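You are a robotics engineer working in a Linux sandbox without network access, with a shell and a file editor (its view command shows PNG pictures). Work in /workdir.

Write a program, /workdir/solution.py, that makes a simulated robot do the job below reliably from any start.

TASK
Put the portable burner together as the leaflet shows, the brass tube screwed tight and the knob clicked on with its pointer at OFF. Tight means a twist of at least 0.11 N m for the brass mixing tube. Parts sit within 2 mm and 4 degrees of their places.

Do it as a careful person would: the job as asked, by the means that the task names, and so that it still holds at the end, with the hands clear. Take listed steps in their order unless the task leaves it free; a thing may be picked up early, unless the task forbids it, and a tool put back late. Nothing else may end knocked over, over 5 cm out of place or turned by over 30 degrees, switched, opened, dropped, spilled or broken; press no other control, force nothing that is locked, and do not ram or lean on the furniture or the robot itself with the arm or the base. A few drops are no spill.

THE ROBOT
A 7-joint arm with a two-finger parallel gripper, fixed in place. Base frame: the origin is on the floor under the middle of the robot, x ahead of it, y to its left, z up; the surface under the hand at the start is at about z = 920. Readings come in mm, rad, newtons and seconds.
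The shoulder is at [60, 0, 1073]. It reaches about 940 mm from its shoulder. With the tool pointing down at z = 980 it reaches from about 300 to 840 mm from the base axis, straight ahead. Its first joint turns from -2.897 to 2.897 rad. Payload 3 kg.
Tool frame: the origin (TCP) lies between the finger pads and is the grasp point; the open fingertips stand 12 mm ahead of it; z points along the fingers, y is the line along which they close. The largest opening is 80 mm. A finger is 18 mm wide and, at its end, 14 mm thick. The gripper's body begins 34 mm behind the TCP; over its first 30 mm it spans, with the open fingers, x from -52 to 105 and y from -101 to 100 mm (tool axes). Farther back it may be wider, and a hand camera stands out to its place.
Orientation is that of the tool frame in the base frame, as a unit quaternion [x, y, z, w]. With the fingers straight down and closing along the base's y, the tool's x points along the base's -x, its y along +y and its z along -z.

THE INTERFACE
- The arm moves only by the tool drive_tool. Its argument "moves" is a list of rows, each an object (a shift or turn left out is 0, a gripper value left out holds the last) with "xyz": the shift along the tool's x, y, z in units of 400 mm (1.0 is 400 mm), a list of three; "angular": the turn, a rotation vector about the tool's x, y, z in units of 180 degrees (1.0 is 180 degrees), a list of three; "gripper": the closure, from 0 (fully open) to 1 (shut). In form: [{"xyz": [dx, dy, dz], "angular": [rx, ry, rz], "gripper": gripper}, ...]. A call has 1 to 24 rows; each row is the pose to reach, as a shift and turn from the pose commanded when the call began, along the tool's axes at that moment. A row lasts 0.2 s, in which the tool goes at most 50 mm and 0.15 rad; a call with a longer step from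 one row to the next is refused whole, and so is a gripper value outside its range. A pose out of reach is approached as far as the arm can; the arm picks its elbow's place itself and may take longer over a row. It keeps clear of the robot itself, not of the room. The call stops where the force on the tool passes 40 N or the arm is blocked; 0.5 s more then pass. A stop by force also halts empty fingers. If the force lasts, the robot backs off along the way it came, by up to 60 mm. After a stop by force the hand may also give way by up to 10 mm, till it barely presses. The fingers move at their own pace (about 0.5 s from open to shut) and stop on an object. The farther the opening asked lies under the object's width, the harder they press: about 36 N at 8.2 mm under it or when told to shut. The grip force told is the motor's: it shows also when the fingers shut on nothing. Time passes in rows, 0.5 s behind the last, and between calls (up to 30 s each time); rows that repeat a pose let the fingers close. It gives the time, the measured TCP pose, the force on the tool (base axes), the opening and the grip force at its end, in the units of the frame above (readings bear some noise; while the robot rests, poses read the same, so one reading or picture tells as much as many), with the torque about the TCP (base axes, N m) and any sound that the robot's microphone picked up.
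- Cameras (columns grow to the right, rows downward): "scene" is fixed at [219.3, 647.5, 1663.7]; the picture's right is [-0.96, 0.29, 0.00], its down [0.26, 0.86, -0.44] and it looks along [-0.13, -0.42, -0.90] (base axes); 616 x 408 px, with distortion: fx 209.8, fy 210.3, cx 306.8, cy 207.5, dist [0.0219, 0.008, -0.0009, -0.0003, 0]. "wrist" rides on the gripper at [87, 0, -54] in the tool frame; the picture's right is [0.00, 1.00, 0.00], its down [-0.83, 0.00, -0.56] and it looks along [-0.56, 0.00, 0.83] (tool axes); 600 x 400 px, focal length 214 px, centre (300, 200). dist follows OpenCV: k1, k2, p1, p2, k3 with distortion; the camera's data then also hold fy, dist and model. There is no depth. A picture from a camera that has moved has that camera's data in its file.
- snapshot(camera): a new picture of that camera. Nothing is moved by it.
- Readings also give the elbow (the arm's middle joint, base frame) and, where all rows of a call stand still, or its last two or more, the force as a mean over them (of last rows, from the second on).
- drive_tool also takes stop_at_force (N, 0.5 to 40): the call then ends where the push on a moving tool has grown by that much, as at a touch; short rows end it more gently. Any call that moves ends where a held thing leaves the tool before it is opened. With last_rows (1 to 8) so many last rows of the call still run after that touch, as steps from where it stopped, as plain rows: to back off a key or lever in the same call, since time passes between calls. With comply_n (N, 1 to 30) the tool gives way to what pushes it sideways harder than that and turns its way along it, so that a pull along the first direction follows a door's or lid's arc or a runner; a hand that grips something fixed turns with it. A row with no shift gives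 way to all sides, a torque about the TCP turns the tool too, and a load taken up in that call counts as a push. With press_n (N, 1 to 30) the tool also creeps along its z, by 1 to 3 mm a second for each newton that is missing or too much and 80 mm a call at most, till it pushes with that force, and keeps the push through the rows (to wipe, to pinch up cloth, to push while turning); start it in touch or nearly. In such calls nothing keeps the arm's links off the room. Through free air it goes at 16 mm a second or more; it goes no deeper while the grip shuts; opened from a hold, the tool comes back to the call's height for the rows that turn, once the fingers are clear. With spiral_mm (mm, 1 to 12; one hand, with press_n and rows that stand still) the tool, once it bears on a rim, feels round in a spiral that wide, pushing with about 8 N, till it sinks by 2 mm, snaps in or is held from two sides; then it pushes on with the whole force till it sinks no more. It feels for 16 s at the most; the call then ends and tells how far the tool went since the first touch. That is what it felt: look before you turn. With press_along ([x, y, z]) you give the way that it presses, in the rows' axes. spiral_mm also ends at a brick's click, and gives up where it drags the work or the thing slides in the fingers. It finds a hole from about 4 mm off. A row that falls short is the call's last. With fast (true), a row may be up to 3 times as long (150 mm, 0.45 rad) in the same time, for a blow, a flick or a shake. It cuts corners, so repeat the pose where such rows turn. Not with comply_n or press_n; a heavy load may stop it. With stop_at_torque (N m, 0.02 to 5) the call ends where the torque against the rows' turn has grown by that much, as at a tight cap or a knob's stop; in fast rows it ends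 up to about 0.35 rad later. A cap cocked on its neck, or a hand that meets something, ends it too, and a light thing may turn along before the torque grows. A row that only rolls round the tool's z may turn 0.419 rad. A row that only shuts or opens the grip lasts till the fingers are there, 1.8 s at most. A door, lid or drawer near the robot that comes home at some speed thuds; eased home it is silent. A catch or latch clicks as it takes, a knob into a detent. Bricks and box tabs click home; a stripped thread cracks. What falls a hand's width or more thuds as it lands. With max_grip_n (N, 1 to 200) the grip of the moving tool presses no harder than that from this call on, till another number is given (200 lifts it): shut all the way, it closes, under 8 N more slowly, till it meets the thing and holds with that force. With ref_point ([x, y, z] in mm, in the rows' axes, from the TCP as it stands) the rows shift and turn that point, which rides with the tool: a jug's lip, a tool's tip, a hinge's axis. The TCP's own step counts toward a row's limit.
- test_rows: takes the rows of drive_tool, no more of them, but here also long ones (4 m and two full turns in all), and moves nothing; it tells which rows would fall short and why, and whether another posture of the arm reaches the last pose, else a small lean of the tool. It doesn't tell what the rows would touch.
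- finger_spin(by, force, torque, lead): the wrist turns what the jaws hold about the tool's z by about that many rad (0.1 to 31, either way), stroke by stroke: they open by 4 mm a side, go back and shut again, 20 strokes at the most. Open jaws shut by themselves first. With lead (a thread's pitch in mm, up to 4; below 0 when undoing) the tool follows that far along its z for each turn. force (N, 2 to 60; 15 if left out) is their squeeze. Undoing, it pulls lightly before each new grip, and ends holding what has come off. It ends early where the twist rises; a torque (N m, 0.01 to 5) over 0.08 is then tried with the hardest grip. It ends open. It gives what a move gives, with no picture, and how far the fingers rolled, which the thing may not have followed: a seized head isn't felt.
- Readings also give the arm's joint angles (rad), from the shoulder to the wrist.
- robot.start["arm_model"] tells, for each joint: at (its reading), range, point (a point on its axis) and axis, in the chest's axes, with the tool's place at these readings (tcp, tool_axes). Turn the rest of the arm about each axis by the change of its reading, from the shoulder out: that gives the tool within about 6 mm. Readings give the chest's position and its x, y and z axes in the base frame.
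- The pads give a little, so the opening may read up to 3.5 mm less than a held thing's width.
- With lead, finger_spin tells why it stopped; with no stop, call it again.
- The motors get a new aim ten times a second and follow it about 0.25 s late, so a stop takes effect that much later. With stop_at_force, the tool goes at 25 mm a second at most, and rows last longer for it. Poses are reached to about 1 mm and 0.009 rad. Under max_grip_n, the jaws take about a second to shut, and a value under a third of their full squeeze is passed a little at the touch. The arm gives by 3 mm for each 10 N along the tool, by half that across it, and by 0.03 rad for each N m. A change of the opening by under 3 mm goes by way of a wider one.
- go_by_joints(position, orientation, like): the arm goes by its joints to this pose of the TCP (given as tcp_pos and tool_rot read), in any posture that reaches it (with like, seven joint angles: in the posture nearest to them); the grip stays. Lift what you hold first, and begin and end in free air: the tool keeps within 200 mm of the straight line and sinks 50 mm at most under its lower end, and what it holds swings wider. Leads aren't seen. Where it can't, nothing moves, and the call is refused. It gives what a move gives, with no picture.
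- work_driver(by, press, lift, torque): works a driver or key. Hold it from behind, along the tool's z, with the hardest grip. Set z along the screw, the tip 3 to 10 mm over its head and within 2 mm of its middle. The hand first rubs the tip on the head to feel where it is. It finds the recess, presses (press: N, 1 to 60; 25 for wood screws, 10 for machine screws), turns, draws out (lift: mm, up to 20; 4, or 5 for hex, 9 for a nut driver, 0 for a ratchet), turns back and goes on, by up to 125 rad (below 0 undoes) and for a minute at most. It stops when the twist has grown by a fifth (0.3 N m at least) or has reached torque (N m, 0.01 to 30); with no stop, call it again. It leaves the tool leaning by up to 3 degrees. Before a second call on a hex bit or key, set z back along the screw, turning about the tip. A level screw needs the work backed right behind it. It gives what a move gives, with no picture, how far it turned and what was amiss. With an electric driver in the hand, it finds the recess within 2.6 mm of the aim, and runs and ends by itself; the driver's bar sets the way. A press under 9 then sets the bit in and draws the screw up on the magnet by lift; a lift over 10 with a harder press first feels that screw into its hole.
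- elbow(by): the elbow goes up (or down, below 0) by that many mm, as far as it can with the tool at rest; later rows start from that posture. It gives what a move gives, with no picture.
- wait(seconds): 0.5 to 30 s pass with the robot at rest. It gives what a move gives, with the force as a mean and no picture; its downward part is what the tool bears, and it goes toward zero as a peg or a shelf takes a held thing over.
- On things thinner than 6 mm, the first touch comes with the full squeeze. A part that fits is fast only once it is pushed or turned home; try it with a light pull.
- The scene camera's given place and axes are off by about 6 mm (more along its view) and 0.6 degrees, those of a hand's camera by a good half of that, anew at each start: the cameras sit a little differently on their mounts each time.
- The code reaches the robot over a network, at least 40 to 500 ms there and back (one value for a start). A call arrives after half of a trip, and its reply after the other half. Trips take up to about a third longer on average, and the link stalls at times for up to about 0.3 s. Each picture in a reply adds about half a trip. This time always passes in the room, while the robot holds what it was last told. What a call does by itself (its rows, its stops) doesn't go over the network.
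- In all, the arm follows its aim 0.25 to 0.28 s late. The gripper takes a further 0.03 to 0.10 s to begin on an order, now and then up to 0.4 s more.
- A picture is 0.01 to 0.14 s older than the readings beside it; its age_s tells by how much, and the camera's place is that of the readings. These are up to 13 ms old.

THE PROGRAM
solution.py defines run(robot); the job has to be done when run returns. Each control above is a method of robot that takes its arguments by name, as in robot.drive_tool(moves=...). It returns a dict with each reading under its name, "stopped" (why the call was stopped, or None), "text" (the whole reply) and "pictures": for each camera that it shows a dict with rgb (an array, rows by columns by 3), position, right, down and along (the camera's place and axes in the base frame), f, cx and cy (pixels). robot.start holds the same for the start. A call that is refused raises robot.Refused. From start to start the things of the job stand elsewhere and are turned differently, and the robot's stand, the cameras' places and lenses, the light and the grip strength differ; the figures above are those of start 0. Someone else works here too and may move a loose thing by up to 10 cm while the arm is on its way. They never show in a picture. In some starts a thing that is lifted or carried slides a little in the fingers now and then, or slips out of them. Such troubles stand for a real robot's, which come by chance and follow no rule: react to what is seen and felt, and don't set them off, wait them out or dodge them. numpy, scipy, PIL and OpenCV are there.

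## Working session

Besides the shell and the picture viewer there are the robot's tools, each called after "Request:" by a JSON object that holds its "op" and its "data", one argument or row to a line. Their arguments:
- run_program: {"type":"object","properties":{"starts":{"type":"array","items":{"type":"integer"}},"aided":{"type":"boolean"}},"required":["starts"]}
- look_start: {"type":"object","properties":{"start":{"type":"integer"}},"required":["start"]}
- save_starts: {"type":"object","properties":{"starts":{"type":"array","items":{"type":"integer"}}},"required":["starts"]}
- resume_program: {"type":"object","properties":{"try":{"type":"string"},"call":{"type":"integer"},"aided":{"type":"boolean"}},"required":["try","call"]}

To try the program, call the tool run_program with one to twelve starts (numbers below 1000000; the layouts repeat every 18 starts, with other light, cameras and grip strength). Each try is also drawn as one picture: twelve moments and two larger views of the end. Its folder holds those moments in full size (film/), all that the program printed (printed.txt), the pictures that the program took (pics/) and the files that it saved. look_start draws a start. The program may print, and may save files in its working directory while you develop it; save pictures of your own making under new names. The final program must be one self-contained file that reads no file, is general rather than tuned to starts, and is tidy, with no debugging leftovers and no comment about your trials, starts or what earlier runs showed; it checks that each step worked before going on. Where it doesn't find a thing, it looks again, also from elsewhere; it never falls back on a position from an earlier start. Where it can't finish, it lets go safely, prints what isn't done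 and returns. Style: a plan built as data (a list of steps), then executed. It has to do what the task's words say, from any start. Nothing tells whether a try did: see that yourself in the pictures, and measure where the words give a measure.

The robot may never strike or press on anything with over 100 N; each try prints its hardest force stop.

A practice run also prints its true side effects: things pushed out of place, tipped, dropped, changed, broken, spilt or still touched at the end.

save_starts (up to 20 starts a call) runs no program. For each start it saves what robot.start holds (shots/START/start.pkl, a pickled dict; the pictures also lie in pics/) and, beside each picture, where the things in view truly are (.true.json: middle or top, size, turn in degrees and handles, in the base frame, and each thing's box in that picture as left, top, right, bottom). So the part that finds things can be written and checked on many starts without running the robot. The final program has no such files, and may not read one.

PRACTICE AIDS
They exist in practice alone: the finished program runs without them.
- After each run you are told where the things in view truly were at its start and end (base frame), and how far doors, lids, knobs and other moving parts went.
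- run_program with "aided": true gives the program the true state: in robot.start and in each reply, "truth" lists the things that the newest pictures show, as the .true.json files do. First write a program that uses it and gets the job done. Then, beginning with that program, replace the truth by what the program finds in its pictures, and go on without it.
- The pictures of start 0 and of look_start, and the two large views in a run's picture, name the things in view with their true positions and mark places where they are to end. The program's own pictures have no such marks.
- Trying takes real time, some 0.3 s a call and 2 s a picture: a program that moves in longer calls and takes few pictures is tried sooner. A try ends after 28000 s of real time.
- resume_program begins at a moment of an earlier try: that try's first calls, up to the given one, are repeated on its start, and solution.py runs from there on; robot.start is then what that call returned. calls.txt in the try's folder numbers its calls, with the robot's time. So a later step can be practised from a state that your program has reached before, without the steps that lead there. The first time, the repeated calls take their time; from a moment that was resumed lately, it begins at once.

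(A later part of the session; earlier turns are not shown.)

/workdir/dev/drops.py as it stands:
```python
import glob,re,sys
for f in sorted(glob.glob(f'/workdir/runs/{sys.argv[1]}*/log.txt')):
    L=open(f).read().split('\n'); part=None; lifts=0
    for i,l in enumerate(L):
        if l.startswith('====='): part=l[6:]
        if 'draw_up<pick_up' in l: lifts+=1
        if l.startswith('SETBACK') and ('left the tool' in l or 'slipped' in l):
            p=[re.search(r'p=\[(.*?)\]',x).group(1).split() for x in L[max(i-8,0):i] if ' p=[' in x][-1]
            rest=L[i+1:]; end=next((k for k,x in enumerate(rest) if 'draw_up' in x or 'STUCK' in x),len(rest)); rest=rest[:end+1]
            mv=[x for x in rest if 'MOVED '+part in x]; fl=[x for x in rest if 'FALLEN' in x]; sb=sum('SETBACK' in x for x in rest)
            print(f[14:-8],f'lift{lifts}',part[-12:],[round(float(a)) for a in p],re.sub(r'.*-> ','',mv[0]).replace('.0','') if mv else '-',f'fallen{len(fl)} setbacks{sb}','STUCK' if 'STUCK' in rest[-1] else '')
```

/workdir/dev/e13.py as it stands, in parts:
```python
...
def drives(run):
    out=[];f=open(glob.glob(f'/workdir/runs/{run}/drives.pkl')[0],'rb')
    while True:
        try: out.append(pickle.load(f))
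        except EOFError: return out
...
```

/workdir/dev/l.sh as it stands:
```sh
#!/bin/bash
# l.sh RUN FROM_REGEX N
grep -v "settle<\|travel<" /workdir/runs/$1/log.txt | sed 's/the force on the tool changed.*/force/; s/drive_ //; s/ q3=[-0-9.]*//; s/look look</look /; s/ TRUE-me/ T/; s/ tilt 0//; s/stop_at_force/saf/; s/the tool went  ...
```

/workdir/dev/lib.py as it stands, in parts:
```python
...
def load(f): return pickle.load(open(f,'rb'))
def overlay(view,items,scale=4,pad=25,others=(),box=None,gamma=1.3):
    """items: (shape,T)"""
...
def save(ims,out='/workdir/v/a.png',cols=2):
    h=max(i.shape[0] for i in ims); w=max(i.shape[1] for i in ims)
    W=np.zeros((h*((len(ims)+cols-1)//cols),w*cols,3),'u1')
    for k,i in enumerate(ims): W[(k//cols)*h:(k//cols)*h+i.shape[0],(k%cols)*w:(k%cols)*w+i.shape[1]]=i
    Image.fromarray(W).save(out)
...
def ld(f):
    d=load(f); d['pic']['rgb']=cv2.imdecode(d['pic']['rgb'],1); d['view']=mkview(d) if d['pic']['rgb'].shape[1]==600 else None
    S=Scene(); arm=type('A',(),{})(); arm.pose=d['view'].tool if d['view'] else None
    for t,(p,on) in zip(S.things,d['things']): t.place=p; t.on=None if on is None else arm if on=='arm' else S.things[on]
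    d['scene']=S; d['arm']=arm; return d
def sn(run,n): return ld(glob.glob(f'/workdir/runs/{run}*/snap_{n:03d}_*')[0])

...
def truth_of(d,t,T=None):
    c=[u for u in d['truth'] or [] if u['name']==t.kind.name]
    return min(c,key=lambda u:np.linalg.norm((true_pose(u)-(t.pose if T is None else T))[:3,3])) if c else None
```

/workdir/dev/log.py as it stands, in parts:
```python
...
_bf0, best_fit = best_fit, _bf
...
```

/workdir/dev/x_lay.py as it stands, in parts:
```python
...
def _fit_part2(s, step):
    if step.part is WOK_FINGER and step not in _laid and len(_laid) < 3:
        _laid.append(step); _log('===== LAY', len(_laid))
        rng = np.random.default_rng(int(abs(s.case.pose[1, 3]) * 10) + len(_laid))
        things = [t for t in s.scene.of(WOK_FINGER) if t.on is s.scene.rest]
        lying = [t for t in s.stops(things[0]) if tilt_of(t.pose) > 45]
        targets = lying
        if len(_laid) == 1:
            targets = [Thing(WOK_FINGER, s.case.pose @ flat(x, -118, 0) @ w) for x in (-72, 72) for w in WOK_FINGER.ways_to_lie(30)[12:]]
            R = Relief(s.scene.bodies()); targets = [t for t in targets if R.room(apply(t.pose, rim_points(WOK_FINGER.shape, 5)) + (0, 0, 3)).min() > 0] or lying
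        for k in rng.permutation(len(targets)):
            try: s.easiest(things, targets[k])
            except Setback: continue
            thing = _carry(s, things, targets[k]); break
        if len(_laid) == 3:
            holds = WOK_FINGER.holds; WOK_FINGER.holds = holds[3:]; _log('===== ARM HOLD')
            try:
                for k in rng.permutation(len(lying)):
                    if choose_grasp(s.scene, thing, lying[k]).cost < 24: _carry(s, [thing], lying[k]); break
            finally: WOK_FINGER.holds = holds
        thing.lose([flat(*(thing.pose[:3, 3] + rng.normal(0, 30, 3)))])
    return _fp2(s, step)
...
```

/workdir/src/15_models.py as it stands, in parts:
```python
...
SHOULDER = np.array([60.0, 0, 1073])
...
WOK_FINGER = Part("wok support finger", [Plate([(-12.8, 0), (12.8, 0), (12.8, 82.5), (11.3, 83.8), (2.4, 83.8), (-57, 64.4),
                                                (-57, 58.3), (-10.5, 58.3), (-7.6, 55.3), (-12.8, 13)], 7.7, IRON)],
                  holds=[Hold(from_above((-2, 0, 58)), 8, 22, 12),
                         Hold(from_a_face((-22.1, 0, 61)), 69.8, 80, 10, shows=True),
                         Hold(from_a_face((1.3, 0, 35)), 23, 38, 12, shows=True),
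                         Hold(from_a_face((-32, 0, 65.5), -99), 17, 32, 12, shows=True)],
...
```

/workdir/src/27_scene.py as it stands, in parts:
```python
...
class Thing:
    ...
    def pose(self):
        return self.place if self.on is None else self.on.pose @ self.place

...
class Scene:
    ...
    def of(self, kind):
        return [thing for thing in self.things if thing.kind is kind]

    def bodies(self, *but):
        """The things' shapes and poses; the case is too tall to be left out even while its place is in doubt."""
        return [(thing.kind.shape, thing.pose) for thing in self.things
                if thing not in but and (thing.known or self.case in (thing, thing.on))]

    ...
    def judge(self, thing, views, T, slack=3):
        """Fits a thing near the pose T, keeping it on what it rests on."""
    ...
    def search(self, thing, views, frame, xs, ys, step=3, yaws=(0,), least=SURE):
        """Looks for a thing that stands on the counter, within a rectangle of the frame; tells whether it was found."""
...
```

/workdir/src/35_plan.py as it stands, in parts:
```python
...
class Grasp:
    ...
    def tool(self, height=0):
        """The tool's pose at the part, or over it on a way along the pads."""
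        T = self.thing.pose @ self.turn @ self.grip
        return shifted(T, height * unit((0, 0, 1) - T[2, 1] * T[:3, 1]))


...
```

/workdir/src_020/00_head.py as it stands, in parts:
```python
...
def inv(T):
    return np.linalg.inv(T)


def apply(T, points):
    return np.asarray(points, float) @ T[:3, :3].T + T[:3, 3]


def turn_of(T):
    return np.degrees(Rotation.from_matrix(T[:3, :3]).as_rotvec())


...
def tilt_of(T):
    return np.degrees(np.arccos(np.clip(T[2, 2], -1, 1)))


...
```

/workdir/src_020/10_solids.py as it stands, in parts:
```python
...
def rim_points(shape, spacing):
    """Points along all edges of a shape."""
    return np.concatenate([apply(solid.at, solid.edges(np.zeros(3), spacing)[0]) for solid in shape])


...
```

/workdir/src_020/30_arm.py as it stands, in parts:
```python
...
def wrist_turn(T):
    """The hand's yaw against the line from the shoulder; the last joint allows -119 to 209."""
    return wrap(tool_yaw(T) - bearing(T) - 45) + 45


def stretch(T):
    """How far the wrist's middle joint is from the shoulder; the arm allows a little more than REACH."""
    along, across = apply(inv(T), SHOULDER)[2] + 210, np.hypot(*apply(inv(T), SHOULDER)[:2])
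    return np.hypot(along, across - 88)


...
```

View /workdir/v/a.png

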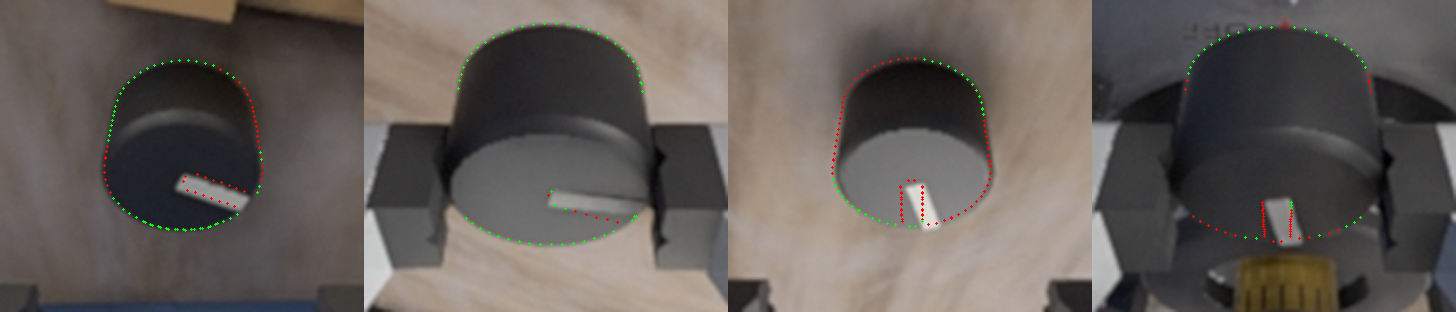

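```bash
cd /workdir; for r in 1 7 3; do echo "--- $r"; dev/l.sh 022_start$r "===== LAY 1" 200 165 | grep -B9 -A0 "didn't close" | grep -v "^[0-9]* look\|judge case\|judge finger" | head -16; done
```

```text
--- 1
 judge wok support finger [365.6 -99.7] moved 1.3 share 0.74/125 T [-10.6 45.7 -3.2] yaw 1 tilt 90
 grasp cost 45.8 lean 44 wrist -41 width 69.8 cpu 257
170 554.0 pick_up<fit_part n5 p=[ 341.9 -38.6 1079.3] F=[0.2 0.1 0.2] gap=80.0 out of reach, approached as far as the arm can: row 2 (row 2: the arm would meet the r
 judge wok support finger [365.4 -99.6] moved 1.4 share 0.75/255 T [-10.4 45.6 -3.2] yaw 1 tilt 90
172 555.8 pick_up<fit_part n9 p=[ 342.2 -38.9 1076.6] F=[-0.3 -0.4 0.8] gap=80.0 out of reach, approached as far as the arm can: row 2 (row 2: joint 2, 4 at its end 
173 557.0 pick_up<fit_part n17 {'saf': 6} p=[ 342.1 -38.7 1076.6] F=[ 0.3 0.3 -0.1] gap=80.0 out of reach, approached as far as the arm can: row 2 (row 2: the arm wo
176 560.4 open_to<pick_up n1 p=[ 342. -38.7 1076.6] F=[ 0.4 0.4 -0.7] gap=0.2 
177 562.0 open_to<pick_up n1 p=[ 342. -38.7 1076.6] F=[-0.7 0.6 -0.9] gap=80.0 
SETBACK ("the fingers didn't close on it",)
--
 judge wok support finger [365.9 -99.9] moved 1.0 share 0.78/126 T [-10.9 45.9 -3.8] yaw 0 tilt 90
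 grasp cost 45.9 lean 44 wrist -41 width 69.8 cpu 330
187 617.7 pick_up<fit_part n5 p=[ 340.8 -39.3 1079. ] F=[ 0.3 -0.1 0.2] gap=80.0 out of reach, approached as far as the arm can: row 2 (row 2: the arm would meet the
 judge wok support finger [ 366. -100.] moved 0.9 share 0.79/258 T [-11. 46. -3.9] yaw 0 tilt 90
189 619.6 pick_up<fit_part n9 p=[ 341.4 -38.9 1076.4] F=[-1. -0.3 0.5] gap=80.0 out of reach, approached as far as the arm can: row 2 (row 2: joint 2, 4 at its end (
190 620.7 pick_up<fit_part n17 {'saf': 6} p=[ 341.4 -38.9 1076.4] F=[0.5 0.1 0.5] gap=80.0 out of reach, approached as far as the arm can: row 2 (row 2: the arm woul
--- 7
 judge wok support finger [ 452.6 -117.4] moved 0.9 share 0.86/133 T [-25.6 39.4 -3.6] yaw 1 tilt 90
 grasp cost 42.2 lean 45 wrist -18 width 69.8 cpu 270
184 579.2 pick_up<fit_part n5 p=[ 409.7 -67.9 1053.4] F=[ 0.4 -0.3 -0.4] gap=79.8 out of reach, approached as far as the arm can: row 3 (row 3: the arm would meet th
 judge wok support finger [ 452.6 -117.5] moved 0.9 share 0.85/261 T [-25.6 39.5 -3.8] yaw 1 tilt 90
186 581.1 pick_up<fit_part n7 p=[ 409.6 -67.3 1052.2] F=[ 0.1 -0.3 0.5] gap=79.8 out of reach, approached as far as the arm can: row 2 (row 2: the arm would meet the
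187 582.2 pick_up<fit_part n13 {'saf': 6} p=[ 409.6 -67.3 1052.1] F=[-0.8 0.3 0.3] gap=79.8 out of reach, approached as far as the arm can: row 2 (row 2: the arm wou
190 585.5 open_to<pick_up n1 p=[ 409.6 -67.3 1052.2] F=[0.4 0.8 0.2] gap=0.0 
191 586.8 open_to<pick_up n1 p=[ 409.6 -67.3 1052.2] F=[-0.3 0. 0.7] gap=79.4 
SETBACK ("the fingers didn't close on it",)
--
 judge wok support finger [ 451.8 -117.3] moved 2.3 share 0.74/135 T [-24.8 39.3 -3. ] yaw 1 tilt 90
 grasp cost 41.3 lean 42 wrist -18 width 69.8 cpu 347
201 642.4 pick_up<fit_part n5 p=[ 410.9 -67.8 1036.3] F=[0.4 0.3 0.7] gap=79.4 
 judge wok support finger [ 452.2 -117.5] moved 1.9 share 0.71/249 T [-25.2 39.5 -3. ] yaw 1 tilt 90
203 644.1 pick_up<fit_part n5 p=[ 410. -67.7 1032.4] F=[ 0.4 0.3 -0.4] gap=79.4 out of reach, approached as far as the arm can: row 2 (row 2: the arm would meet the 
204 645.2 pick_up<fit_part n10 {'saf': 6} p=[ 410.1 -67.8 1032.4] F=[-0.2 0.2 0.1] gap=79.4 out of reach, approached as far as the arm can: row 2 (row 2: the arm wou
--- 3
 judge wok support finger [ 51.6 580.4] moved 0.4 share 0.94/88 T [ 0.1 -0.2 0. ] yaw -0
 grasp cost 43.8 lean 45 wrist -30 width 23 stop cpu 226
164 496.3 pick_up<advance n6 p=[ 58.1 590.6 995.8] F=[ 0.3 0.3 -0.7] gap=37.8 
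 judge wok support finger [ 51.6 580.3] moved 0.4 share 0.48/181 T [ 4.4 -42.3 0. ] yaw 5 tilt 88
166 498.3 pick_up<advance n5 p=[ 56.6 594.3 977.6] F=[-0.4 0.3 0.2] gap=37.8 
167 500.3 pick_up<advance n7 {'saf': 6} p=[ 56.9 592.9 958.4] F=[0.5 0.7 0.2] gap=37.8 
169 502.3 open_to<pick_up n1 p=[ 57. 592.7 957.6] F=[0.7 0.5 0.2] gap=0.0 
170 503.3 open_to<pick_up n1 p=[ 57. 592.7 957.7] F=[-0.4 0. -0.4] gap=38.1 
SETBACK ("the fingers didn't close on it",)
```

```bash
cd /workdir; for r in 3 21 4 17 2 5 9 10; do echo "--- $r: $(sed -n '/===== LAY 1/,/===== gas/p' runs/022_start$r/log.txt | grep "=====\|grasp cost\|SETBACK\|FALLEN\|open_to<pick_up\|press<set_down" | sed -E 's/===== wok.*/|W/; s/===== LAY/\n|LAY/; s/===== ARM HOLD/|ARM/; s/.*grasp cost ([0-9]+)\.[0-9] lean ([0-9]+) wrist [-0-9]+ width ([0-9]+)[.0-9]* (stop)? ?cpu.*/c\1,l\2,w\3\4/; s/.*open_to<pick_up.*gap=([0-9.]+).*/(\1)/; s/.*FALLEN wok support finger (True|False) tilts ([0-9]+).*/F\1\2/; s/.*press<set_down.*spiral.*/SPIRAL/; s/.*press<set_down.*/P/; s/SETBACK \(.(.{22}).*/[\1]/; s/===== gas.*//' | tr '\n' ' ')"; done
```

```text
--- 3:  |LAY 1 c61,l0,w8stop (8.1) c43,l45,w23stop (0.0) (38.1) [the fingers didn't clo] |W FTrue1 c30,l43,w69 (70.6)  |LAY 2 c30,l50,w69stop (70.6) |W FTrue1 c49,l47,w69stop (70.3) c8,l0,w8 (8.0)  |LAY 3 c62,l0,w8stop (7.8) c46,l45,w69stop (70.9) [it has slipped from th] |W FTrue1 c35,l43,w69 (70.3) P |W c11,l5,w8 (8.1)  
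--- 21:  |LAY 1 c54,l40,w23stop (23.0) [stopped in row 3: the ] |W FTrue1 c25,l32,w69 (70.9) P SPIRAL  |LAY 2 c29,l50,w69stop (70.3) |W FTrue1 c46,l45,w69stop (70.7) FTrue1 c46,l44,w69stop (70.7) FTrue1 c63,l1,w23stop (24.0) c47,l45,w69stop (70.8) [it can't be gripped as] |W c8,l0,w8 (7.9)  |LAY 3 c45,l50,w69stop (70.5) c8,l0,w69stop (70.7) |ARM c8,l0,w17stop (17.0) |W FTrue1 c63,l2,w23stop (23.6) c47,l45,w69stop (70.7) c8,l0,w8 (7.9) |W c11,l5,w8 (7.8)  
--- 4:  |LAY 1 c43,l45,w69stop (70.5) |W FTrue1 c42,l45,w69 (70.2) P SPIRAL  |LAY 2 c31,l50,w69stop (70.4) [stopped in row 9: the ] |W FTrue1 c36,l46,w69 (70.5) P  |LAY 3 c30,l50,w69stop (70.5) |ARM c13,l20,w17stop (15.3) [stopped in row 1: the ] |W FTrue1 c47,l46,w69stop (70.8) c8,l0,w8 (7.6) |W c9,l0,w8 (7.8)  
--- 17:  |LAY 1 c51,l40,w69stop (70.5) |W FTrue1 c40,l44,w69 (70.7)  |LAY 2 c29,l50,w69stop (70.7) |W FTrue1 c36,l47,w69 (70.6)  |LAY 3 c49,l0,w8stop (7.9) c31,l50,w69stop (70.6) |ARM c8,l0,w17stop (17.1) |W FTrue1 c52,l40,w69stop (70.5) c8,l0,w8 (7.7) |W c8,l0,w8 (7.9) P  
--- 2:  |LAY 1 c48,l45,w69stop (70.4) |W FTrue1 c48,l45,w23 (22.7) P SPIRAL  |LAY 2 c46,l40,w69stop (70.5) |W FTrue1 c36,l45,w69 (70.6)  |LAY 3 c64,l0,w8stop (7.8) c46,l45,w69stop (70.4) c8,l0,w17stop (16.9) |ARM c8,l0,w17stop (16.9) |W FTrue1 c46,l44,w69stop (70.6) c8,l0,w8 (7.7) |W c8,l0,w8 (8.1)  
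--- 5:  |LAY 1 c50,l45,w69stop (70.5) |W FTrue1 c46,l45,w69 (70.5)  |LAY 2 c62,l40,w69stop (70.6) c8,l0,w69stop (70.9) |W FTrue1 c52,l1,w69stop (70.1) c36,l45,w69 (70.4)  |LAY 3 c64,l0,w8stop (7.9) c46,l45,w69stop (70.5) c8,l0,w69stop (70.8) |ARM c12,l20,w17stop (15.0) |W FTrue1 c51,l45,w69stop (70.1) c8,l0,w8 (7.6) |W c15,l15,w8 (7.8) P SPIRAL  
--- 9:  |LAY 1 c59,l0,w8stop (8.0) c41,l45,w69stop (70.6) |W FTrue1 c42,l45,w69 (70.5)  |LAY 2 c59,l0,w8stop (7.8) c42,l50,w69stop (70.9) |W FTrue1 c44,l43,w69 (70.5)  |LAY 3 c42,l45,w23stop (23.0) [stopped in row 14: the] |W FFalse1 FFalse1 FFalse1 FFalse16 FFalse16 FFalse16 FFalse1 FFalse1 FFalse1 FFalse1 FTrue1 c47,l45,w69stop (70.5) c8,l0,w8 (7.8) |W c8,l0,w8 (7.9)  
--- 10:  |LAY 1 c44,l40,w69stop (70.5) |W FTrue1 c42,l44,w69 (70.9)  |LAY 2 c42,l45,w23stop (23.0) |W FTrue1 c63,l1,w69stop (70.6) c47,l45,w69stop (70.6) c8,l0,w8 (8.0)  |LAY 3 c64,l5,w8stop (8.2) c47,l45,w69stop (70.9) c8,l0,w17stop (16.8) |ARM c8,l0,w17stop (16.7) |W FTrue1 c36,l46,w69 (70.8) |W c9,l0,w8 (8.0)  
```

```bash
cd /workdir; export OMP_NUM_THREADS=1 OPENBLAS_NUM_THREADS=1
cat > /tmp/a.py <<'E'
exec(open('/workdir/dev/lib.py').read())
import re
ok=[];bad=[]
for f in sorted(glob.glob('/workdir/runs/02[02]*/drives.pkl')):
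    F=open(f,'rb')
    while True:
        try: name,k,r=pickle.load(F)
        except EOFError: break
        if 'tcp_pos' not in r: continue
        T=pose(r['tcp_pos']); T[:3,:3]=Rotation.from_quat(r['tool_rot']).as_matrix()
        w=apply(T,(0,0,-210))-SHOULDER
        row=(stretch(T),np.hypot(*w[:2]),w[2],180-tilt_of(T),wrist_turn(T),*r['joint angles'])
        if 'out of reach' in r['text']: bad.append((f[14:-11],row,re.search(r'out of reach.*',r['text']).group(0)[55:150]))
        else: ok.append(row)
ok=np.array(ok); print(len(ok)); print(ok[np.argsort(ok[:,0])[:200:14]].round(1)); print(ok[:,5:].min(0),ok[:,5:].max(0))
seen=set()
for f,row,t in bad:
    key=(f,round(row[0]/10),round(row[4]/10))
    if key not in seen: seen.add(key); print(f,np.array(row).round(1).tolist(),t)
print([j['range'] for j in load('/workdir/shots/1/start.pkl')['arm_model']['joints']] if 'joints' in load('/workdir/shots/1/start.pkl')['arm_model'] else load('/workdir/shots/1/start.pkl')['arm_model'])
E
python3 /tmp/a.py
```

```text
5629
[[167.3 226.2 112.4  42.9 -17.9   0.3  -0.9  -0.6   3.   -1.5   0.6   1.4]
 [168.5 198.9 155.1  43.1 -40.6   1.3  -1.7  -0.7   3.   -1.4   2.1   1.8]
 [169.3 224.  122.6  43.2 -18.3   0.3  -1.   -0.6   3.   -1.4   0.7   1.4]
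 [172.5 226.8 125.9  40.  163.    0.4  -1.   -0.7   3.   -1.4   0.7  -1.9]
 [194.2 199.2 190.1  43.3 -40.6   0.3  -1.3  -0.1   3.   -0.9   1.2   1.4]
 [209.6 227.5 191.7  42.4 -18.   -0.2  -1.    0.1   3.   -0.4   0.4   0.7]
 [221.5 280.8 116.1  45.2 160.1  -0.9  -0.6   0.7   3.    0.1  -0.1  -2.7]
 [234.1 299.  116.6  45.1  36.1   0.8  -0.8  -0.8   3.    0.2   0.2  -1. ]
 [241.4 282.9 165.4  44.8 160.4  -0.8  -0.7   0.6   2.9   0.2   0.1  -2.8]
 [248.8 298.5 155.7  45.   35.9   0.7  -0.8  -0.6   2.9   0.2   0.3  -0.9]
 [259.6 334.8  78.4  10.   92.9  -0.2  -0.5  -0.3   2.9   0.    0.7  -1.7]
 [265.6 319.5 127.8  49.8  74.9   0.   -0.8  -0.6   2.9   0.5   1.   -1.8]
 [274.2 333.6 120.1   9.8  92.9  -0.2  -0.6  -0.3   2.8   0.    0.9  -1.7]
 [278.7 354.1  79.2  10.   98.1  -0.3  -0.4  -0.3   2.8   0.1   0.7  -1.8]
 [282.2 333.2 156.4  44.8  58.   -0.2  -0.6  -0.2   2.8   0.8   0.9  -1.7]]
[-2.37 -1.72 -1.81  0.85 -2.18 -0.57 -3.46] [2.15 0.98 2.65 3.04 2.88 2.3  2.08]
020_start41 [612.9, 648.2, 248.7, 0.2, 42.4, -0.0, 0.3, -0.6, 1.6, 0.2, 1.3, -0.9] 
020_start50 [362.7, 352.6, 245.3, 9.9, 98.3, -0.3, -0.7, -0.2, 2.6, 0.0, 1.2, -1.7] 
020_start50 [535.3, 562.5, 247.3, 0.3, 40.5, 0.1, 0.0, 0.7, 1.9, -0.0, 1.2, -0.7] 
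020_start50 [638.3, 676.6, 246.7, 0.3, 39.8, 0.6, 0.5, 0.6, 1.4, -0.3, 1.3, -0.5] 
020_start58 [504.8, 529.0, 245.5, 0.3, 71.7, -1.5, 0.2, 2.1, 2.1, -0.2, 1.2, -1.1] 
020_start58 [577.9, 610.6, 246.7, 0.0, 41.0, -0.9, -0.3, 2.1, 1.7, 0.3, 1.3, -0.9] 
020_start58 [654.4, 693.7, 248.1, 0.2, 41.6, -1.4, -0.5, 2.7, 1.3, 0.2, 1.4, -0.8] 
020_start58 [690.8, 743.1, 233.1, 20.1, 36.4, -1.3, -0.8, 2.6, 1.0, 0.6, 1.2, -0.9] 
020_start58 [694.2, 742.4, 243.6, 11.0, 174.2, -2.1, -0.8, 2.6, 1.0, 0.4, 1.3, -3.2] 
020_start58 [642.1, 682.8, 247.1, 5.1, -42.0, -2.4, -0.5, 2.4, 1.4, 0.3, 1.3, 0.6] 
020_start58 [676.2, 717.9, 245.7, 0.2, 95.6, -2.4, -0.6, 2.5, 1.2, 0.4, 1.5, -1.8] 
020_start58 [506.2, 544.4, 219.0, 0.0, 47.4, -1.4, 0.0, 2.2, 2.1, -0.0, 1.1, -0.8] 
020_start58 [565.8, 575.6, 287.0, 0.1, 0.4, -1.3, -0.1, 2.1, 1.8, 0.1, 1.3, -0.1] 
020_start58 [626.6, 663.6, 247.6, 0.1, 96.0, -2.2, -0.4, 2.4, 1.5, 0.3, 1.3, -1.8] 
020_start58 [516.1, 555.8, 218.1, 0.5, -57.7, -1.3, -0.0, 2.3, 2.0, 0.0, 1.1, 1.0] 
020_start58 [629.0, 666.0, 248.0, 0.2, 83.2, -2.0, -0.4, 2.5, 1.5, 0.2, 1.3, -1.6] 
020_start58 [677.7, 719.5, 245.6, 0.3, 83.5, -2.2, -0.6, 2.6, 1.2, 0.3, 1.4, -1.6] 
020_start58 [646.5, 696.3, 218.6, 0.3, 34.7, -1.7, -0.6, 2.5, 1.4, 0.3, 1.3, -0.8] 
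020_start58 [594.5, 628.6, 247.5, 0.1, -35.6, -2.2, -0.3, 2.3, 1.7, 0.2, 1.3, 0.5] 
020_start58 [618.1, 657.0, 245.7, 5.1, -55.7, -1.1, -0.4, 2.5, 1.6, 0.2, 1.2, 0.9] 
020_start58 [566.2, 575.9, 287.4, 0.1, 70.0, -1.1, -0.1, 1.9, 1.8, 0.1, 1.3, -1.3] 
020_start59 [613.1, 647.4, 247.7, 4.9, 111.5, 0.2, 0.3, 0.6, 1.6, -0.1, 1.3, -1.9] 
020_start61 [399.7, 423.2, 225.4, 25.2, 71.6, 0.0, -0.5, -0.5, 2.4, 0.2, 1.0, -1.4] 
020_start64 [425.4, 435.3, 246.0, 0.3, 40.4, 1.1, -0.4, 0.3, 2.4, 0.1, 1.2, -0.8] 
020_start66 [582.6, 615.2, 248.0, 0.1, 38.3, 0.7, 0.2, 0.8, 1.7, -0.2, 1.2, -0.5] 
020_start66 [559.0, 568.2, 286.5, 0.5, -0.1, 0.7, 0.0, 0.7, 1.8, -0.0, 1.3, 0.0] 
020_start66 [571.4, 603.3, 246.5, 0.4, 38.7, 0.7, 0.2, 0.8, 1.8, -0.1, 1.2, -0.6] 
020_start66 [655.0, 695.1, 245.5, 0.3, 39.0, 1.2, 0.6, 0.7, 1.3, -0.3, 1.4, -0.5] 
020_start66 [552.0, 599.1, 218.4, 10.2, 39.1, 0.6, 0.2, 0.2, 1.9, 0.1, 1.0, -0.7] 
020_start71 [439.8, 452.2, 242.4, 10.2, 104.6, -0.3, -0.4, -0.4, 2.3, 0.0, 1.2, -1.8] 
022_start1 [174.9, 215.1, 143.2, 32.9, 137.8, 1.0, -1.5, -0.7, 3.0, -1.3, 1.7, -1.4] row 4: the arm would meet the robot's body; short by 6.0 mm and 0.07 rad)
022_start1 [362.1, 309.3, 286.8, 0.1, 70.1, 0.2, -0.8, -0.2, 2.6, -0.2, 1.4, -1.0] 
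022_start1 [170.3, 198.6, 158.1, 43.7, -41.2, 1.2, -1.6, -0.6, 3.0, -1.4, 2.0, 1.8] row 2: the arm would meet the robot's body; short by 6.0 mm and 0.0 rad)
022_start10 [571.7, 603.8, 246.2, 0.3, 41.3, 0.7, 0.2, 0.9, 1.8, -0.2, 1.2, -0.6] 
022_start10 [686.2, 728.0, 247.4, 0.3, 38.1, 1.6, 0.6, 0.2, 1.1, -0.1, 1.4, -0.6] 
022_start10 [613.2, 649.3, 246.6, 0.3, 3.6, 1.2, 0.3, 0.3, 1.6, -0.1, 1.3, -0.0] 
022_start10 [604.4, 658.2, 186.4, 44.9, 94.9, 0.7, 0.4, 0.7, 1.6, 0.5, 1.4, -1.9] 
022_start17 [720.9, 680.3, 411.2, 0.2, -26.9, 0.4, 0.7, 0.3, 0.4, -0.2, 2.0, 0.5] (row 10: the arm is stretched; short by 12.0 mm and 0.0 rad)
022_start17 [442.4, 453.0, 245.6, 10.2, 105.0, -0.5, -0.3, -0.3, 2.3, 0.1, 1.2, -1.9] 
022_start17 [441.7, 423.8, 286.9, 0.2, 0.3, -0.7, -0.5, 0.4, 2.3, 0.2, 1.3, -0.2] 
022_start17 [532.8, 536.2, 288.1, 0.1, -0.0, -0.2, -0.1, 0.9, 2.0, 0.1, 1.3, -0.1] 
022_start17 [531.8, 536.0, 286.4, 0.3, 69.9, -0.0, -0.1, 0.8, 2.0, 0.1, 1.3, -1.3] 
022_start17 [531.7, 535.7, 287.0, 0.3, -69.7, -0.3, -0.2, 1.1, 2.0, 0.2, 1.3, 1.1] 
022_start17 [533.9, 589.0, 181.0, 46.6, 93.9, 0.2, 0.3, 1.1, 1.9, -1.0, 1.5, -1.0] 
022_start17 [305.7, 344.3, 173.5, 49.6, -8.0, 0.2, -0.4, 0.7, 2.7, 0.8, -0.1, -0.4] 
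022_start17 [570.6, 602.3, 246.7, 0.3, 59.4, -1.5, -0.2, 2.4, 1.8, 0.1, 1.2, -1.1] 
022_start17 [520.9, 522.5, 287.1, 0.2, 0.3, -1.5, 0.2, 2.3, 2.0, -0.2, 1.3, 0.1] 
022_start17 [522.6, 524.4, 287.2, 0.2, 69.5, -1.8, 0.1, 2.5, 2.0, -0.1, 1.3, -1.1] 
022_start17 [519.8, 521.9, 286.6, 0.3, -69.9, -1.6, 0.2, 2.4, 2.0, -0.1, 1.3, 1.3] 
022_start17 [555.9, 591.1, 197.9, 40.1, -63.9, -1.9, -0.2, 2.2, 1.8, 0.7, 1.7, 0.7] 
022_start17 [496.0, 518.1, 246.8, 0.3, 79.9, -1.4, 0.2, 2.2, 2.1, -0.2, 1.2, -1.3] 
022_start17 [516.4, 552.5, 225.3, 0.5, -23.5, -2.2, -0.0, 1.9, 2.0, 0.0, 1.1, 0.4] 
022_start17 [441.6, 423.4, 287.1, 0.1, 69.8, -2.8, 0.5, 2.7, 2.3, -0.2, 1.3, -1.0] 
022_start17 [673.0, 714.0, 247.0, 0.2, -44.6, -0.9, 0.6, 0.3, 1.2, -0.2, 1.4, 0.9] 
022_start17 [490.2, 512.7, 245.7, 4.6, 82.3, -0.3, -0.2, 0.9, 2.1, 0.3, 1.2, -1.6] 
022_start2 [443.8, 426.9, 286.6, 0.0, 69.8, 0.7, -0.5, -0.5, 2.3, -0.2, 1.3, -1.0] 
022_start2 [409.4, 454.6, 197.9, 39.8, 27.2, 0.4, -0.2, -0.7, 2.4, 0.5, 0.3, -0.9] 
022_start21 [562.8, 593.9, 246.9, 0.1, 39.7, 0.7, 0.2, 0.8, 1.8, -0.1, 1.2, -0.6] 
022_start21 [681.8, 722.8, 248.8, 0.1, 38.4, 1.3, 0.6, 0.6, 1.1, -0.3, 1.5, -0.5] 
022_start21 [595.9, 610.9, 285.7, 0.4, 0.2, 0.8, 0.2, 0.9, 1.7, -0.2, 1.3, 0.1] 
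022_start21 [597.8, 612.0, 287.9, 0.2, 69.9, 1.0, 0.2, 0.6, 1.7, -0.1, 1.3, -1.1] 
022_start21 [720.8, 744.4, 245.8, 24.4, 14.4, 1.6, 0.9, 0.3, 0.5, -0.4, 2.2, -0.2] (row 16: the arm is stretched; short by 7.0 mm and 0.14 rad)
022_start21 [721.0, 745.2, 243.4, 25.0, 16.7, 1.6, 0.9, 0.3, 0.5, -0.4, 2.2, -0.2] row 2: the arm is stretched; short by 4.0 mm and 0.07 rad)
022_start21 [721.5, 745.6, 256.5, 19.3, -1.2, 1.7, 0.9, -0.2, 0.5, 0.2, 2.1, -0.0] (row 13: the arm is stretched; short by 3.0 mm and 0.052 rad)
022_start21 [662.7, 703.0, 246.9, 0.1, 83.4, 1.4, 0.5, 0.3, 1.3, -0.2, 1.4, -1.4] 
022_start3 [561.8, 592.9, 246.3, 0.0, 39.7, 0.7, 0.2, 0.8, 1.8, -0.1, 1.2, -0.6] 
022_start3 [683.5, 725.9, 244.9, 0.3, 38.5, 1.3, 0.7, 0.6, 1.1, -0.3, 1.5, -0.5] 
022_start3 [297.6, 352.4, 156.4, 45.1, -43.6, 0.4, -0.5, 0.4, 2.7, -0.8, 0.5, 1.5] 
022_start3 [645.8, 705.8, 186.0, 45.0, 86.4, 1.1, 0.6, 0.4, 1.4, 0.6, 1.4, -1.8] 
022_start4 [514.2, 515.0, 287.1, 0.5, 0.1, 0.0, -0.2, 0.8, 2.0, 0.1, 1.3, -0.1] 
022_start4 [517.7, 518.6, 287.3, 0.3, -70.3, -0.1, -0.2, 0.9, 2.0, 0.2, 1.3, 1.1] 
022_start4 [565.6, 575.1, 287.3, 0.3, 0.1, -0.2, 0.1, 1.1, 1.8, -0.1, 1.3, 0.1] 
022_start4 [554.6, 598.3, 234.2, 20.0, 23.2, 0.6, 0.3, 0.9, 1.9, -0.1, 0.8, -0.4] 
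022_start4 [629.1, 647.8, 287.1, 0.1, -0.2, 1.1, 0.3, 0.3, 1.5, -0.1, 1.4, 0.1] 
022_start4 [721.4, 745.6, 253.1, 21.4, 16.2, 1.4, 0.9, 0.3, 0.5, -0.3, 2.1, -0.2] (row 16: the arm is stretched; short by 6.0 mm and 0.122 rad)
022_start5 [577.6, 635.6, 184.9, 45.1, 82.3, -0.2, 0.3, 0.7, 1.7, 0.6, 1.2, -1.8] 
022_start5 [607.8, 643.1, 247.9, 0.1, 79.5, 0.3, 0.3, 0.5, 1.6, -0.2, 1.3, -1.3] 
022_start7 [172.5, 226.8, 125.9, 40.0, 163.0, 0.4, -1.0, -0.7, 3.0, -1.4, 0.7, -1.9] row 2: the arm would meet the robot's body; short by 5.0 mm and 0.017 rad)
022_start7 [170.4, 221.3, 130.0, 44.6, -18.5, 0.3, -1.0, -0.6, 3.0, -1.4, 0.7, 1.4] row 3: the arm would meet the robot's body; short by 6.0 mm and 0.0 rad)
022_start7 [417.5, 390.7, 288.1, 0.4, 0.3, -0.1, -0.5, -0.1, 2.4, -0.1, 1.3, 0.1] 
022_start9 [548.1, 554.9, 287.2, 0.0, 0.3, 1.6, -0.0, -1.1, 1.9, -0.0, 1.3, 0.0] 
022_start9 [548.5, 555.0, 287.4, 0.2, 70.0, 1.7, -0.1, -1.2, 1.9, -0.1, 1.3, -1.2] 
022_start9 [546.7, 553.8, 286.5, 0.2, -69.9, 1.4, -0.0, -0.9, 1.9, -0.0, 1.3, 1.2] 
022_start9 [342.6, 380.9, 191.1, 42.9, 181.2, 0.9, -0.4, -0.5, 2.6, -0.7, 0.1, -2.7] 
022_start9 [316.7, 372.5, 154.5, 45.4, 36.2, 0.4, -0.4, -0.3, 2.6, 1.0, 0.4, -1.5] 
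{'at': [-0.44977, -0.36984, -0.05149, 2.02301, -0.01868, 1.48824, -0.49602], 'range': [[-2.86234, 2.86234], [-1.72788, 1.72788], [-2.86234, 2.86234], [0.10472, 3.03687], [-2.86234, 2.86234], [-0.57596, 3.12414], [-3.64774, 2.07694]], 'point': [[60.0, 0.0, 0.0], [60.0, 0.0, 0.0], [-42.9, 49.7, 294.6], [24.5, 12.4, 324.4], [366.2, -174.4, 374.8], [366.2, -174.4, 374.8], [443.6, -216.2, 267.8]], 'axis': [[0.0, 0.0, 1.0], [0.4348, 0.9005, 0.0], [-0.3256, 0.1572, 0.9324], [0.4774, 0.8785, 0.0186], [0.8764, -0.4745, -0.0827], [0.4761, 0.8794, 0.0], [-0.0002, 0.0002, -1.0]], 'slides': [False, False, False, False, False, False, False], 'tcp': [443.6, -216.2, 167.8], 'tool_axes': [[-1.0, 0.0003, 0.0002], [0.0003, 1.0, 0.0002], [-0.0002, 0.0002, -1.0]]}
```

```bash
cd /workdir; dev/l.sh 022_start9 "===== LAY 3" 90 150 | grep -v "look look_at\|judge\|^[0-9]* look" | sed -n '6,40p' | uniq; echo; dev/l.sh 022_start5 "" 22 150 | grep -v "^ *[0-9]* look"; python3 dev/drops.py 022 | cut -c1-120
```

```text
261 895.8 open_to<pick_up n1 p=[ 640.6 -333.9 970.1] F=[0.2 0.8 2.6] gap=23.0 
262 897.8 draw_up<pick_up n6 {'saf': 12} p=[ 640.6 -333.9 989.5] F=[ 0.2 -0.6 -1.2] gap=22.9 
SETBACK ('stopped in row 14: the held thing left the tool',)
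===== wok support finger
 MOVED wok support finger [537.0, 263.0, 924.0] -> [484.0, 207.0, 924.0] yaw -60.0 -92.0 tilt 90
 FALLEN wok support finger False tilts 1 cpu 525
 FALLEN wok support finger False tilts 1 cpu 576
 FALLEN wok support finger False tilts 1 cpu 624
 FALLEN wok support finger False tilts 16 cpu 878
 FALLEN wok support finger False tilts 16 cpu 1164
 FALLEN wok support finger False tilts 16 cpu 1377
 FALLEN wok support finger False tilts 1 cpu 1434
 FALLEN wok support finger False tilts 1 cpu 1466
 FALLEN wok support finger False tilts 1 cpu 1499
 FALLEN wok support finger False tilts 1 cpu 1530
 FALLEN wok support finger True tilts 1 [525.6 182.6 924.2] r[ 68.3 -70.6 -71.2] T [-41.6 24.4 -4.2] yaw 0 tilt 90 cpu 1560
 grasp cost 47.9 lean 45 wrist 150 width 69.8 stop cpu 1569
329 1095.9 pick_up<fit_part n7 p=[463.8 206. 977.8] F=[ 0.5 0.1 -0.5] gap=80.0 
331 1098.1 pick_up<fit_part n5 p=[463.1 207.2 957.5] F=[-0.3 -0.5 -0.9] gap=80.0 
332 1100.2 pick_up<fit_part n7 {'saf': 6} p=[463.4 207.3 936.9] F=[ 0.3 -0.4 -0.1] gap=80.0 
333 1101.8 open_to<pick_up n1 p=[463.1 207.5 936.9] F=[ 0.7 -0.3 0.1] gap=70.5 
334 1103.8 draw_up<pick_up n6 {'saf': 12} p=[463.4 208. 957.2] F=[ 0.1 -0.2 -1.5] gap=70.5 
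 hold [35.7 22.1 53.6] lean [-40.6 -0. ] fit 0.98/47/1 T [0.8 0.3 0.2] yaw -0
340 1119.1 put_aside<fit_part n7 {'saf': 4} p=[ 526.3 255. 1000.6] F=[ 0.2 -1.6 -1.8] gap=70.5 
341 1122.4 put_aside<fit_part n16 {'saf': 3} p=[527.4 255.5 983. ] F=[ 0.5 0.1 -0.7] gap=70.5 stopped in row 13: force
 hold [35.7 22.1 53.6] lean [-40.6 -0. ] fit 0.96/49/1 T [ 0.3 0.2 -0.3] yaw 0
343 1123.9 open_to<let_go n1 p=[526.4 256.2 983.4] F=[ 1. -0.2 -0.8] gap=80.0 
344 1126.0 withdraw<put_aside n7 p=[ 526.2 257.4 1023.3] F=[-0.7 0. 0.1] gap=80.0 
 grasp cost 8.6 lean 0 wrist 89 width 8 cpu 1572
348 1137.0 pick_up<fit_part n5 p=[ 526.2 280. 1030.5] F=[ 0.9 -0.1 0.2] gap=21.9 
350 1139.1 pick_up<fit_part n5 p=[ 527.5 279.9 1010.3] F=[-0.5 -0.4 -0.1] gap=21.9 
351 1141.2 pick_up<fit_part n7 {'saf': 6} p=[527.9 280.1 990.1] F=[-0.1 0.5 -0.3] gap=21.9 
352 1142.3 open_to<pick_up n1 p=[527.9 280.1 990.3] F=[-1.4 0.2 0. ] gap=7.8 
353 1144.3 draw_up<pick_up n6 {'saf': 12} p=[ 528.4 280. 1009.5] F=[ 0.3 -0.3 -0.7] gap=7.8 
 hold [-2.8 0. 70.3] lean [0.4 0. ] T [-0.3 0.8 0.3] yaw 0

022_start0 lift6 cap ring [580, -78, 1037] - fallen1 setbacks1 STUCK
022_start21 lift7 LAY 1 [647, 314, 1014] - fallen1 setbacks0 
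022_start3 lift13 LAY 3 [14, 698, 1003] - fallen1 setbacks0 
022_start4 lift4 cap ring [274, 606, 1052] [181, 746, 927] yaw -143 -152 tilt 0 fallen0 setbacks0 
022_start4 lift10 LAY 2 [160, 615, 1138] - fallen1 setbacks0 
022_start4 lift13 ARM HOLD [83, 662, 1040] - fallen1 setbacks0 
022_start4 lift17 gas knob [176, 589, 1111] [184, 609, 931] yaw 138 -35 tilt 0 fallen0 setbacks0 
022_start6 lift6 l burner cap [637, -20, 1072] [711, -165, 927] yaw 153 146 tilt 0 fallen0 setbacks0 
022_start6 lift8 LAY 1 [579, -65, 1090] - fallen2 setbacks0 
022_start9 lift13 LAY 3 [587, 125, 1117] - fallen11 setbacks0 sed: -e expression #1, char 0: no previous regular expression
```

```bash
cd /workdir; head -34 runs/022_start5/log.txt | grep -v "^ *[0-9]* look" | cut -c1-170; tail -3 runs/022_start6/log.txt | cut -c1-200; ls runs/022_start6 | tail -3;  grep -n "SETBACK" runs/022_start6/log.txt
```

```text
    search case True [610.9  -1.1] TRUE-me [9.1 1.1 0. ] yaw -90 tilt 0
  2   14.7 drive_ calibrate<survey n10  p=[ 502.1   -0.9 1229.6] F=[ 0.   0.4 -0.3] gap=80.0 q3=0.3 
  4   17.7 drive_ calibrate<survey n10  p=[ 610.2   -1.1 1089.5] F=[ 0.4  0.1 -0.1] gap=80.0 q3=0.4 
  6   22.1 drive_ calibrate<survey n17  p=[ 610.1   -0.7 1090.8] F=[-0.1 -0.3  1.3] gap=80.0 q3=0.4 
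  8   26.5 drive_ calibrate<survey n17  p=[ 611.2   -1.8 1090.2] F=[-0.9 -0.2  0.2] gap=80.0 q3=0.3 
SETBACK ("the case doesn't fit its pictures",)
    search case True [624.2  -4.9] TRUE-me [-4.2  4.9  0. ] yaw -89 tilt 0
 11   44.1 drive_ calibrate<survey n23  p=[ 514.6   -4.1 1229.7] F=[-0.1  0.9  1.5] gap=80.0 q3=0.5 
 13   47.1 drive_ calibrate<survey n10  p=[ 623.4   -5.6 1090.5] F=[ 0.  -1.1 -0.4] gap=80.0 q3=0.8 
 15   51.5 drive_ calibrate<survey n17  p=[ 623.5   -5.2 1090.1] F=[-0.6  0.3  0.4] gap=80.0 q3=0.8 
 17   55.9 drive_ calibrate<survey n17  p=[ 624.7   -5.  1089.7] F=[ 0.7  0.7 -0.5] gap=80.0 q3=0.9 
 19   62.6 drive_ survey<persist n23  p=[ 510.6 -209.6 1230.3] F=[-0.2  0.3 -0.4] gap=80.0 q3=0.8 
 21   65.9 drive_ survey<persist n11  p=[ 651.  -129.2 1200.2] F=[-0.7 -0.3 -0.3] gap=80.0 q3=1.1 
    search wall True [ 621.9 -478.3]
    search leaflet True [ 884.1 -160.5]
    search finger rest True [ 752.6 -269.2] TRUE-me [-0.6  0.2  0. ] yaw -1 tilt 0
 23  100.2 drive_ survey<persist n17  p=[ 509.4  399.  1230.1] F=[-0.3  0.6 -0.2] gap=80.0 q3=1.8 
    search hob True [697.4 440.9]
    search drip ring True [547.5 223.5] TRUE-me [-0.5  0.5  0. ] yaw -8 tilt 0
    search large burner crown True [559.4 399.3] TRUE-me [ 0.6 -0.3  0. ] yaw 14 tilt 0
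    search cap ring True [619.2 545.1] TRUE-me [-0.2 -0.1  0. ] yaw -125 tilt 0
158 look look_at<find
    FALLEN wok support finger False tilts 1  cpu 255
    FALLEN wok support finger False tilts 16  cpu 597
snap_156_look_at-find.pkl
snap_158_look_at-find.pkl
solution.py
198:SETBACK ('stopped in row 10: the held thing left the tool',)
250:SETBACK ('stopped in row 8: the held thing left the tool',)
```

```bash
cd /workdir; export OMP_NUM_THREADS=1 OPENBLAS_NUM_THREADS=1; tail -19 runs/022_start6/log.txt | cut -c1-190
cat > /tmp/a.py <<'E'
exec(open('/workdir/dev/lib.py').read())
ims=[]
for n in (154,156,158):
    d=sn('022_start6',n); v=d['view']; print([(u['centre'],u['tilt'],u['yaw'],u['foot_top_z']) for u in d['truth'] if 'wok' in u['name'] and u['tilt']>3])
    ims.append(overlay(v,[],box=(60,0,540,400),scale=1))
save(ims,cols=3)
E
python3 /tmp/a.py
```

```text
145  534.0 drive_ pick_up<advance n5  p=[ 597.8 -155.2 1034.4] F=[0.8 0.1 0. ] gap=79.6 q3=-0.1 
146 look pick_up<advance
    judge wok support finger [ 611.1 -133.4] moved 0.3 share 0.76/213 TRUE-me [ 0.7 -0.4 -0.2] yaw 1 tilt 0
147  536.9 drive_ pick_up<advance n5  p=[ 597.1 -155.3 1014.7] F=[1.3 0.4 0. ] gap=79.6 q3=-0.1 
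148  539.3 drive_ pick_up<advance n7 {'stop_at_force': 6} p=[ 597.  -155.4  995.6] F=[ 0.3 -0.8  0.1] gap=79.6 q3=-0.1 
149  541.2 drive_ open_to<pick_up n1  p=[ 596.9 -155.3  995.6] F=[ 0.   0.5 -0.5] gap=70.6 q3=-0.1 
150  543.5 drive_ draw_up<pick_up n6 {'stop_at_force': 12} p=[ 597.  -155.4 1015.4] F=[-0.5  0.6 -1.7] gap=70.6 q3=-0.1 
151  547.4 drive_ travel<bring_over n5  p=[ 597.1 -154.7 1090.2] F=[ 0.1 -0.4 -1.9] gap=70.6 q3=-0.1 
152  549.9 drive_ travel<bring_over n24  p=[ 578.8  -65.3 1090.1] F=[-0.1  1.9  0.8] gap=0.0 q3=0.1 stopped in row 8: the held thing left the tool; the commanded pose is now the measured one
SETBACK ('stopped in row 8: the held thing left the tool',)
===== wok support finger
153  554.9 drive_ travel<look_at n11  p=[ 565.5  -57.8 1149.6] F=[ 0.4 -0.7 -0.3] gap=0.0 q3=0.3 
154 look look_at<find
155  560.9 drive_ travel<look_at n12  p=[ 565.3  -58.  1149.7] F=[ 0.2 -0.4 -0.2] gap=0.0 q3=0.2 
156 look look_at<find
157  568.8 drive_ travel<look_at n20  p=[ 565.2  -57.7 1149.8] F=[-0.4 -0.3  0.3] gap=0.0 q3=0.4 
158 look look_at<find
    FALLEN wok support finger False tilts 1  cpu 255
    FALLEN wok support finger False tilts 16  cpu 597
[([619.0, -88.0, 955.0], 90, 166.0, [920.0, 991.0]), ([671.0, -160.0, 974.0], 10, 87.0, [931.0, 1016.0])]
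[([619.0, -88.0, 955.0], 90, 166.0, [920.0, 991.0]), ([671.0, -160.0, 974.0], 10, 87.0, [931.0, 1016.0])]
[([619.0, -88.0, 955.0], 90, 166.0, [920.0, 991.0]), ([671.0, -160.0, 974.0], 10, 87.0, [931.0, 1016.0])]
```

View /workdir/v/a.png

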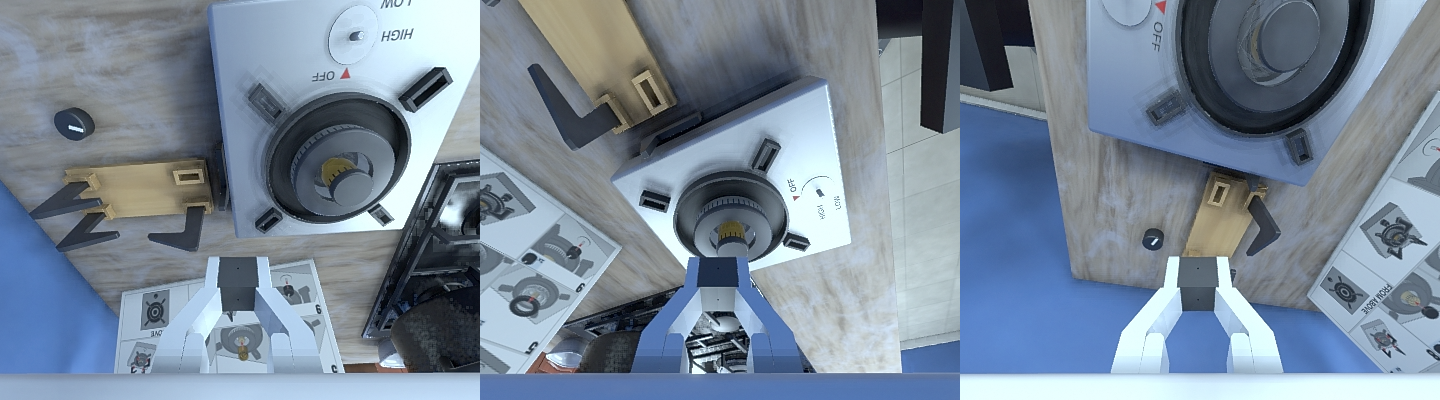

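```bash
cd /workdir; export OMP_NUM_THREADS=1 OPENBLAS_NUM_THREADS=1
cat > dev/t_lean.py <<'E'
exec(open('/workdir/dev/lib.py').read())
def job(run):
    out=[]; fs=sorted(glob.glob(run+'/snap*'))
    for a,b in zip(fs,fs[1:]):
        if 'approach' not in a or 'pick_up' not in b.split('_',3)[-1].split('-')[0]: continue
        D=[ld(a),ld(b)]; S=D[1]['scene']; V=[d['view'] for d in D]
        ts=[t for t in S.of(WOK_FINGER) if t.on is S.rest and np.linalg.norm(apply(t.pose,(0,0,108))-V[1].tool[:3,3])<35]
        if not ts or not D[1]['truth']: continue
        t=ts[0]; u=truth_of(D[1],t)
        def err(T):
            P=apply(T,rim_points(WOK_FINGER.shape,3)); return np.linalg.norm(((P.min(0)+P.max(0))/2-u['centre']))
        r0=S.judge(t,V,t.pose)
        r=best_fit(V,WOK_FINGER.shape,[t.pose@pose((0,0,0),(0,k,0)) for k in (0,-8)],[2,2,0.5,1,4,2],S.bodies(t),frame=t.pose)
        out.append((b[14:35],u['tilt'],r0.share,r0.count,err(r0.pose),tilt_of(r0.pose),r.share,err(r.pose),*turn_of(inv(t.pose)@r.pose)[:2]))
    return out
from multiprocessing import Pool
with Pool(2) as p: R=sum(p.map(job,sorted(g for r in ('018','019','020','022') for g in glob.glob(f'/workdir/runs/{r}*')),1),[])
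A=np.array([r[1:] for r in R if r[1]<2]); print(len(A)); print(np.percentile(A,(0,2,50,98,100),axis=0))
for r in R:
    if r[1]>=2: print(r[0],np.array(r[1:]).round(1).tolist())
E
time python3 dev/t_lean.py
```

```text
92
[[  0.     0.71 112.     0.07   0.04   0.72   0.1   -0.6   -3.29]
 [  0.     0.75 127.46   0.1    0.06   0.75   0.18  -0.46  -3.08]
 [  0.     0.92 163.     0.57   0.21   0.93   0.66   0.04  -0.4 ]
 [  0.     1.   248.     1.19   0.66   1.     1.53   0.4    0.87]
 [  0.     1.   248.     2.12   0.93   1.     1.98   0.93   1.05]]
022_start10/snap_173_ [7.0, 0.7, 176.0, 4.3, 1.0, 0.7, 3.9, -0.1, -1.1]
022_start21/snap_147_ [8.0, 0.7, 207.0, 5.2, 0.2, 0.7, 4.2, 0.4, 0.1]
022_start9/snap_258_p [10.0, 0.8, 179.0, 6.1, 0.2, 0.7, 5.7, -0.0, -0.8]
real	0m25.827s
user	0m47.346s
sys	0m1.042s
```

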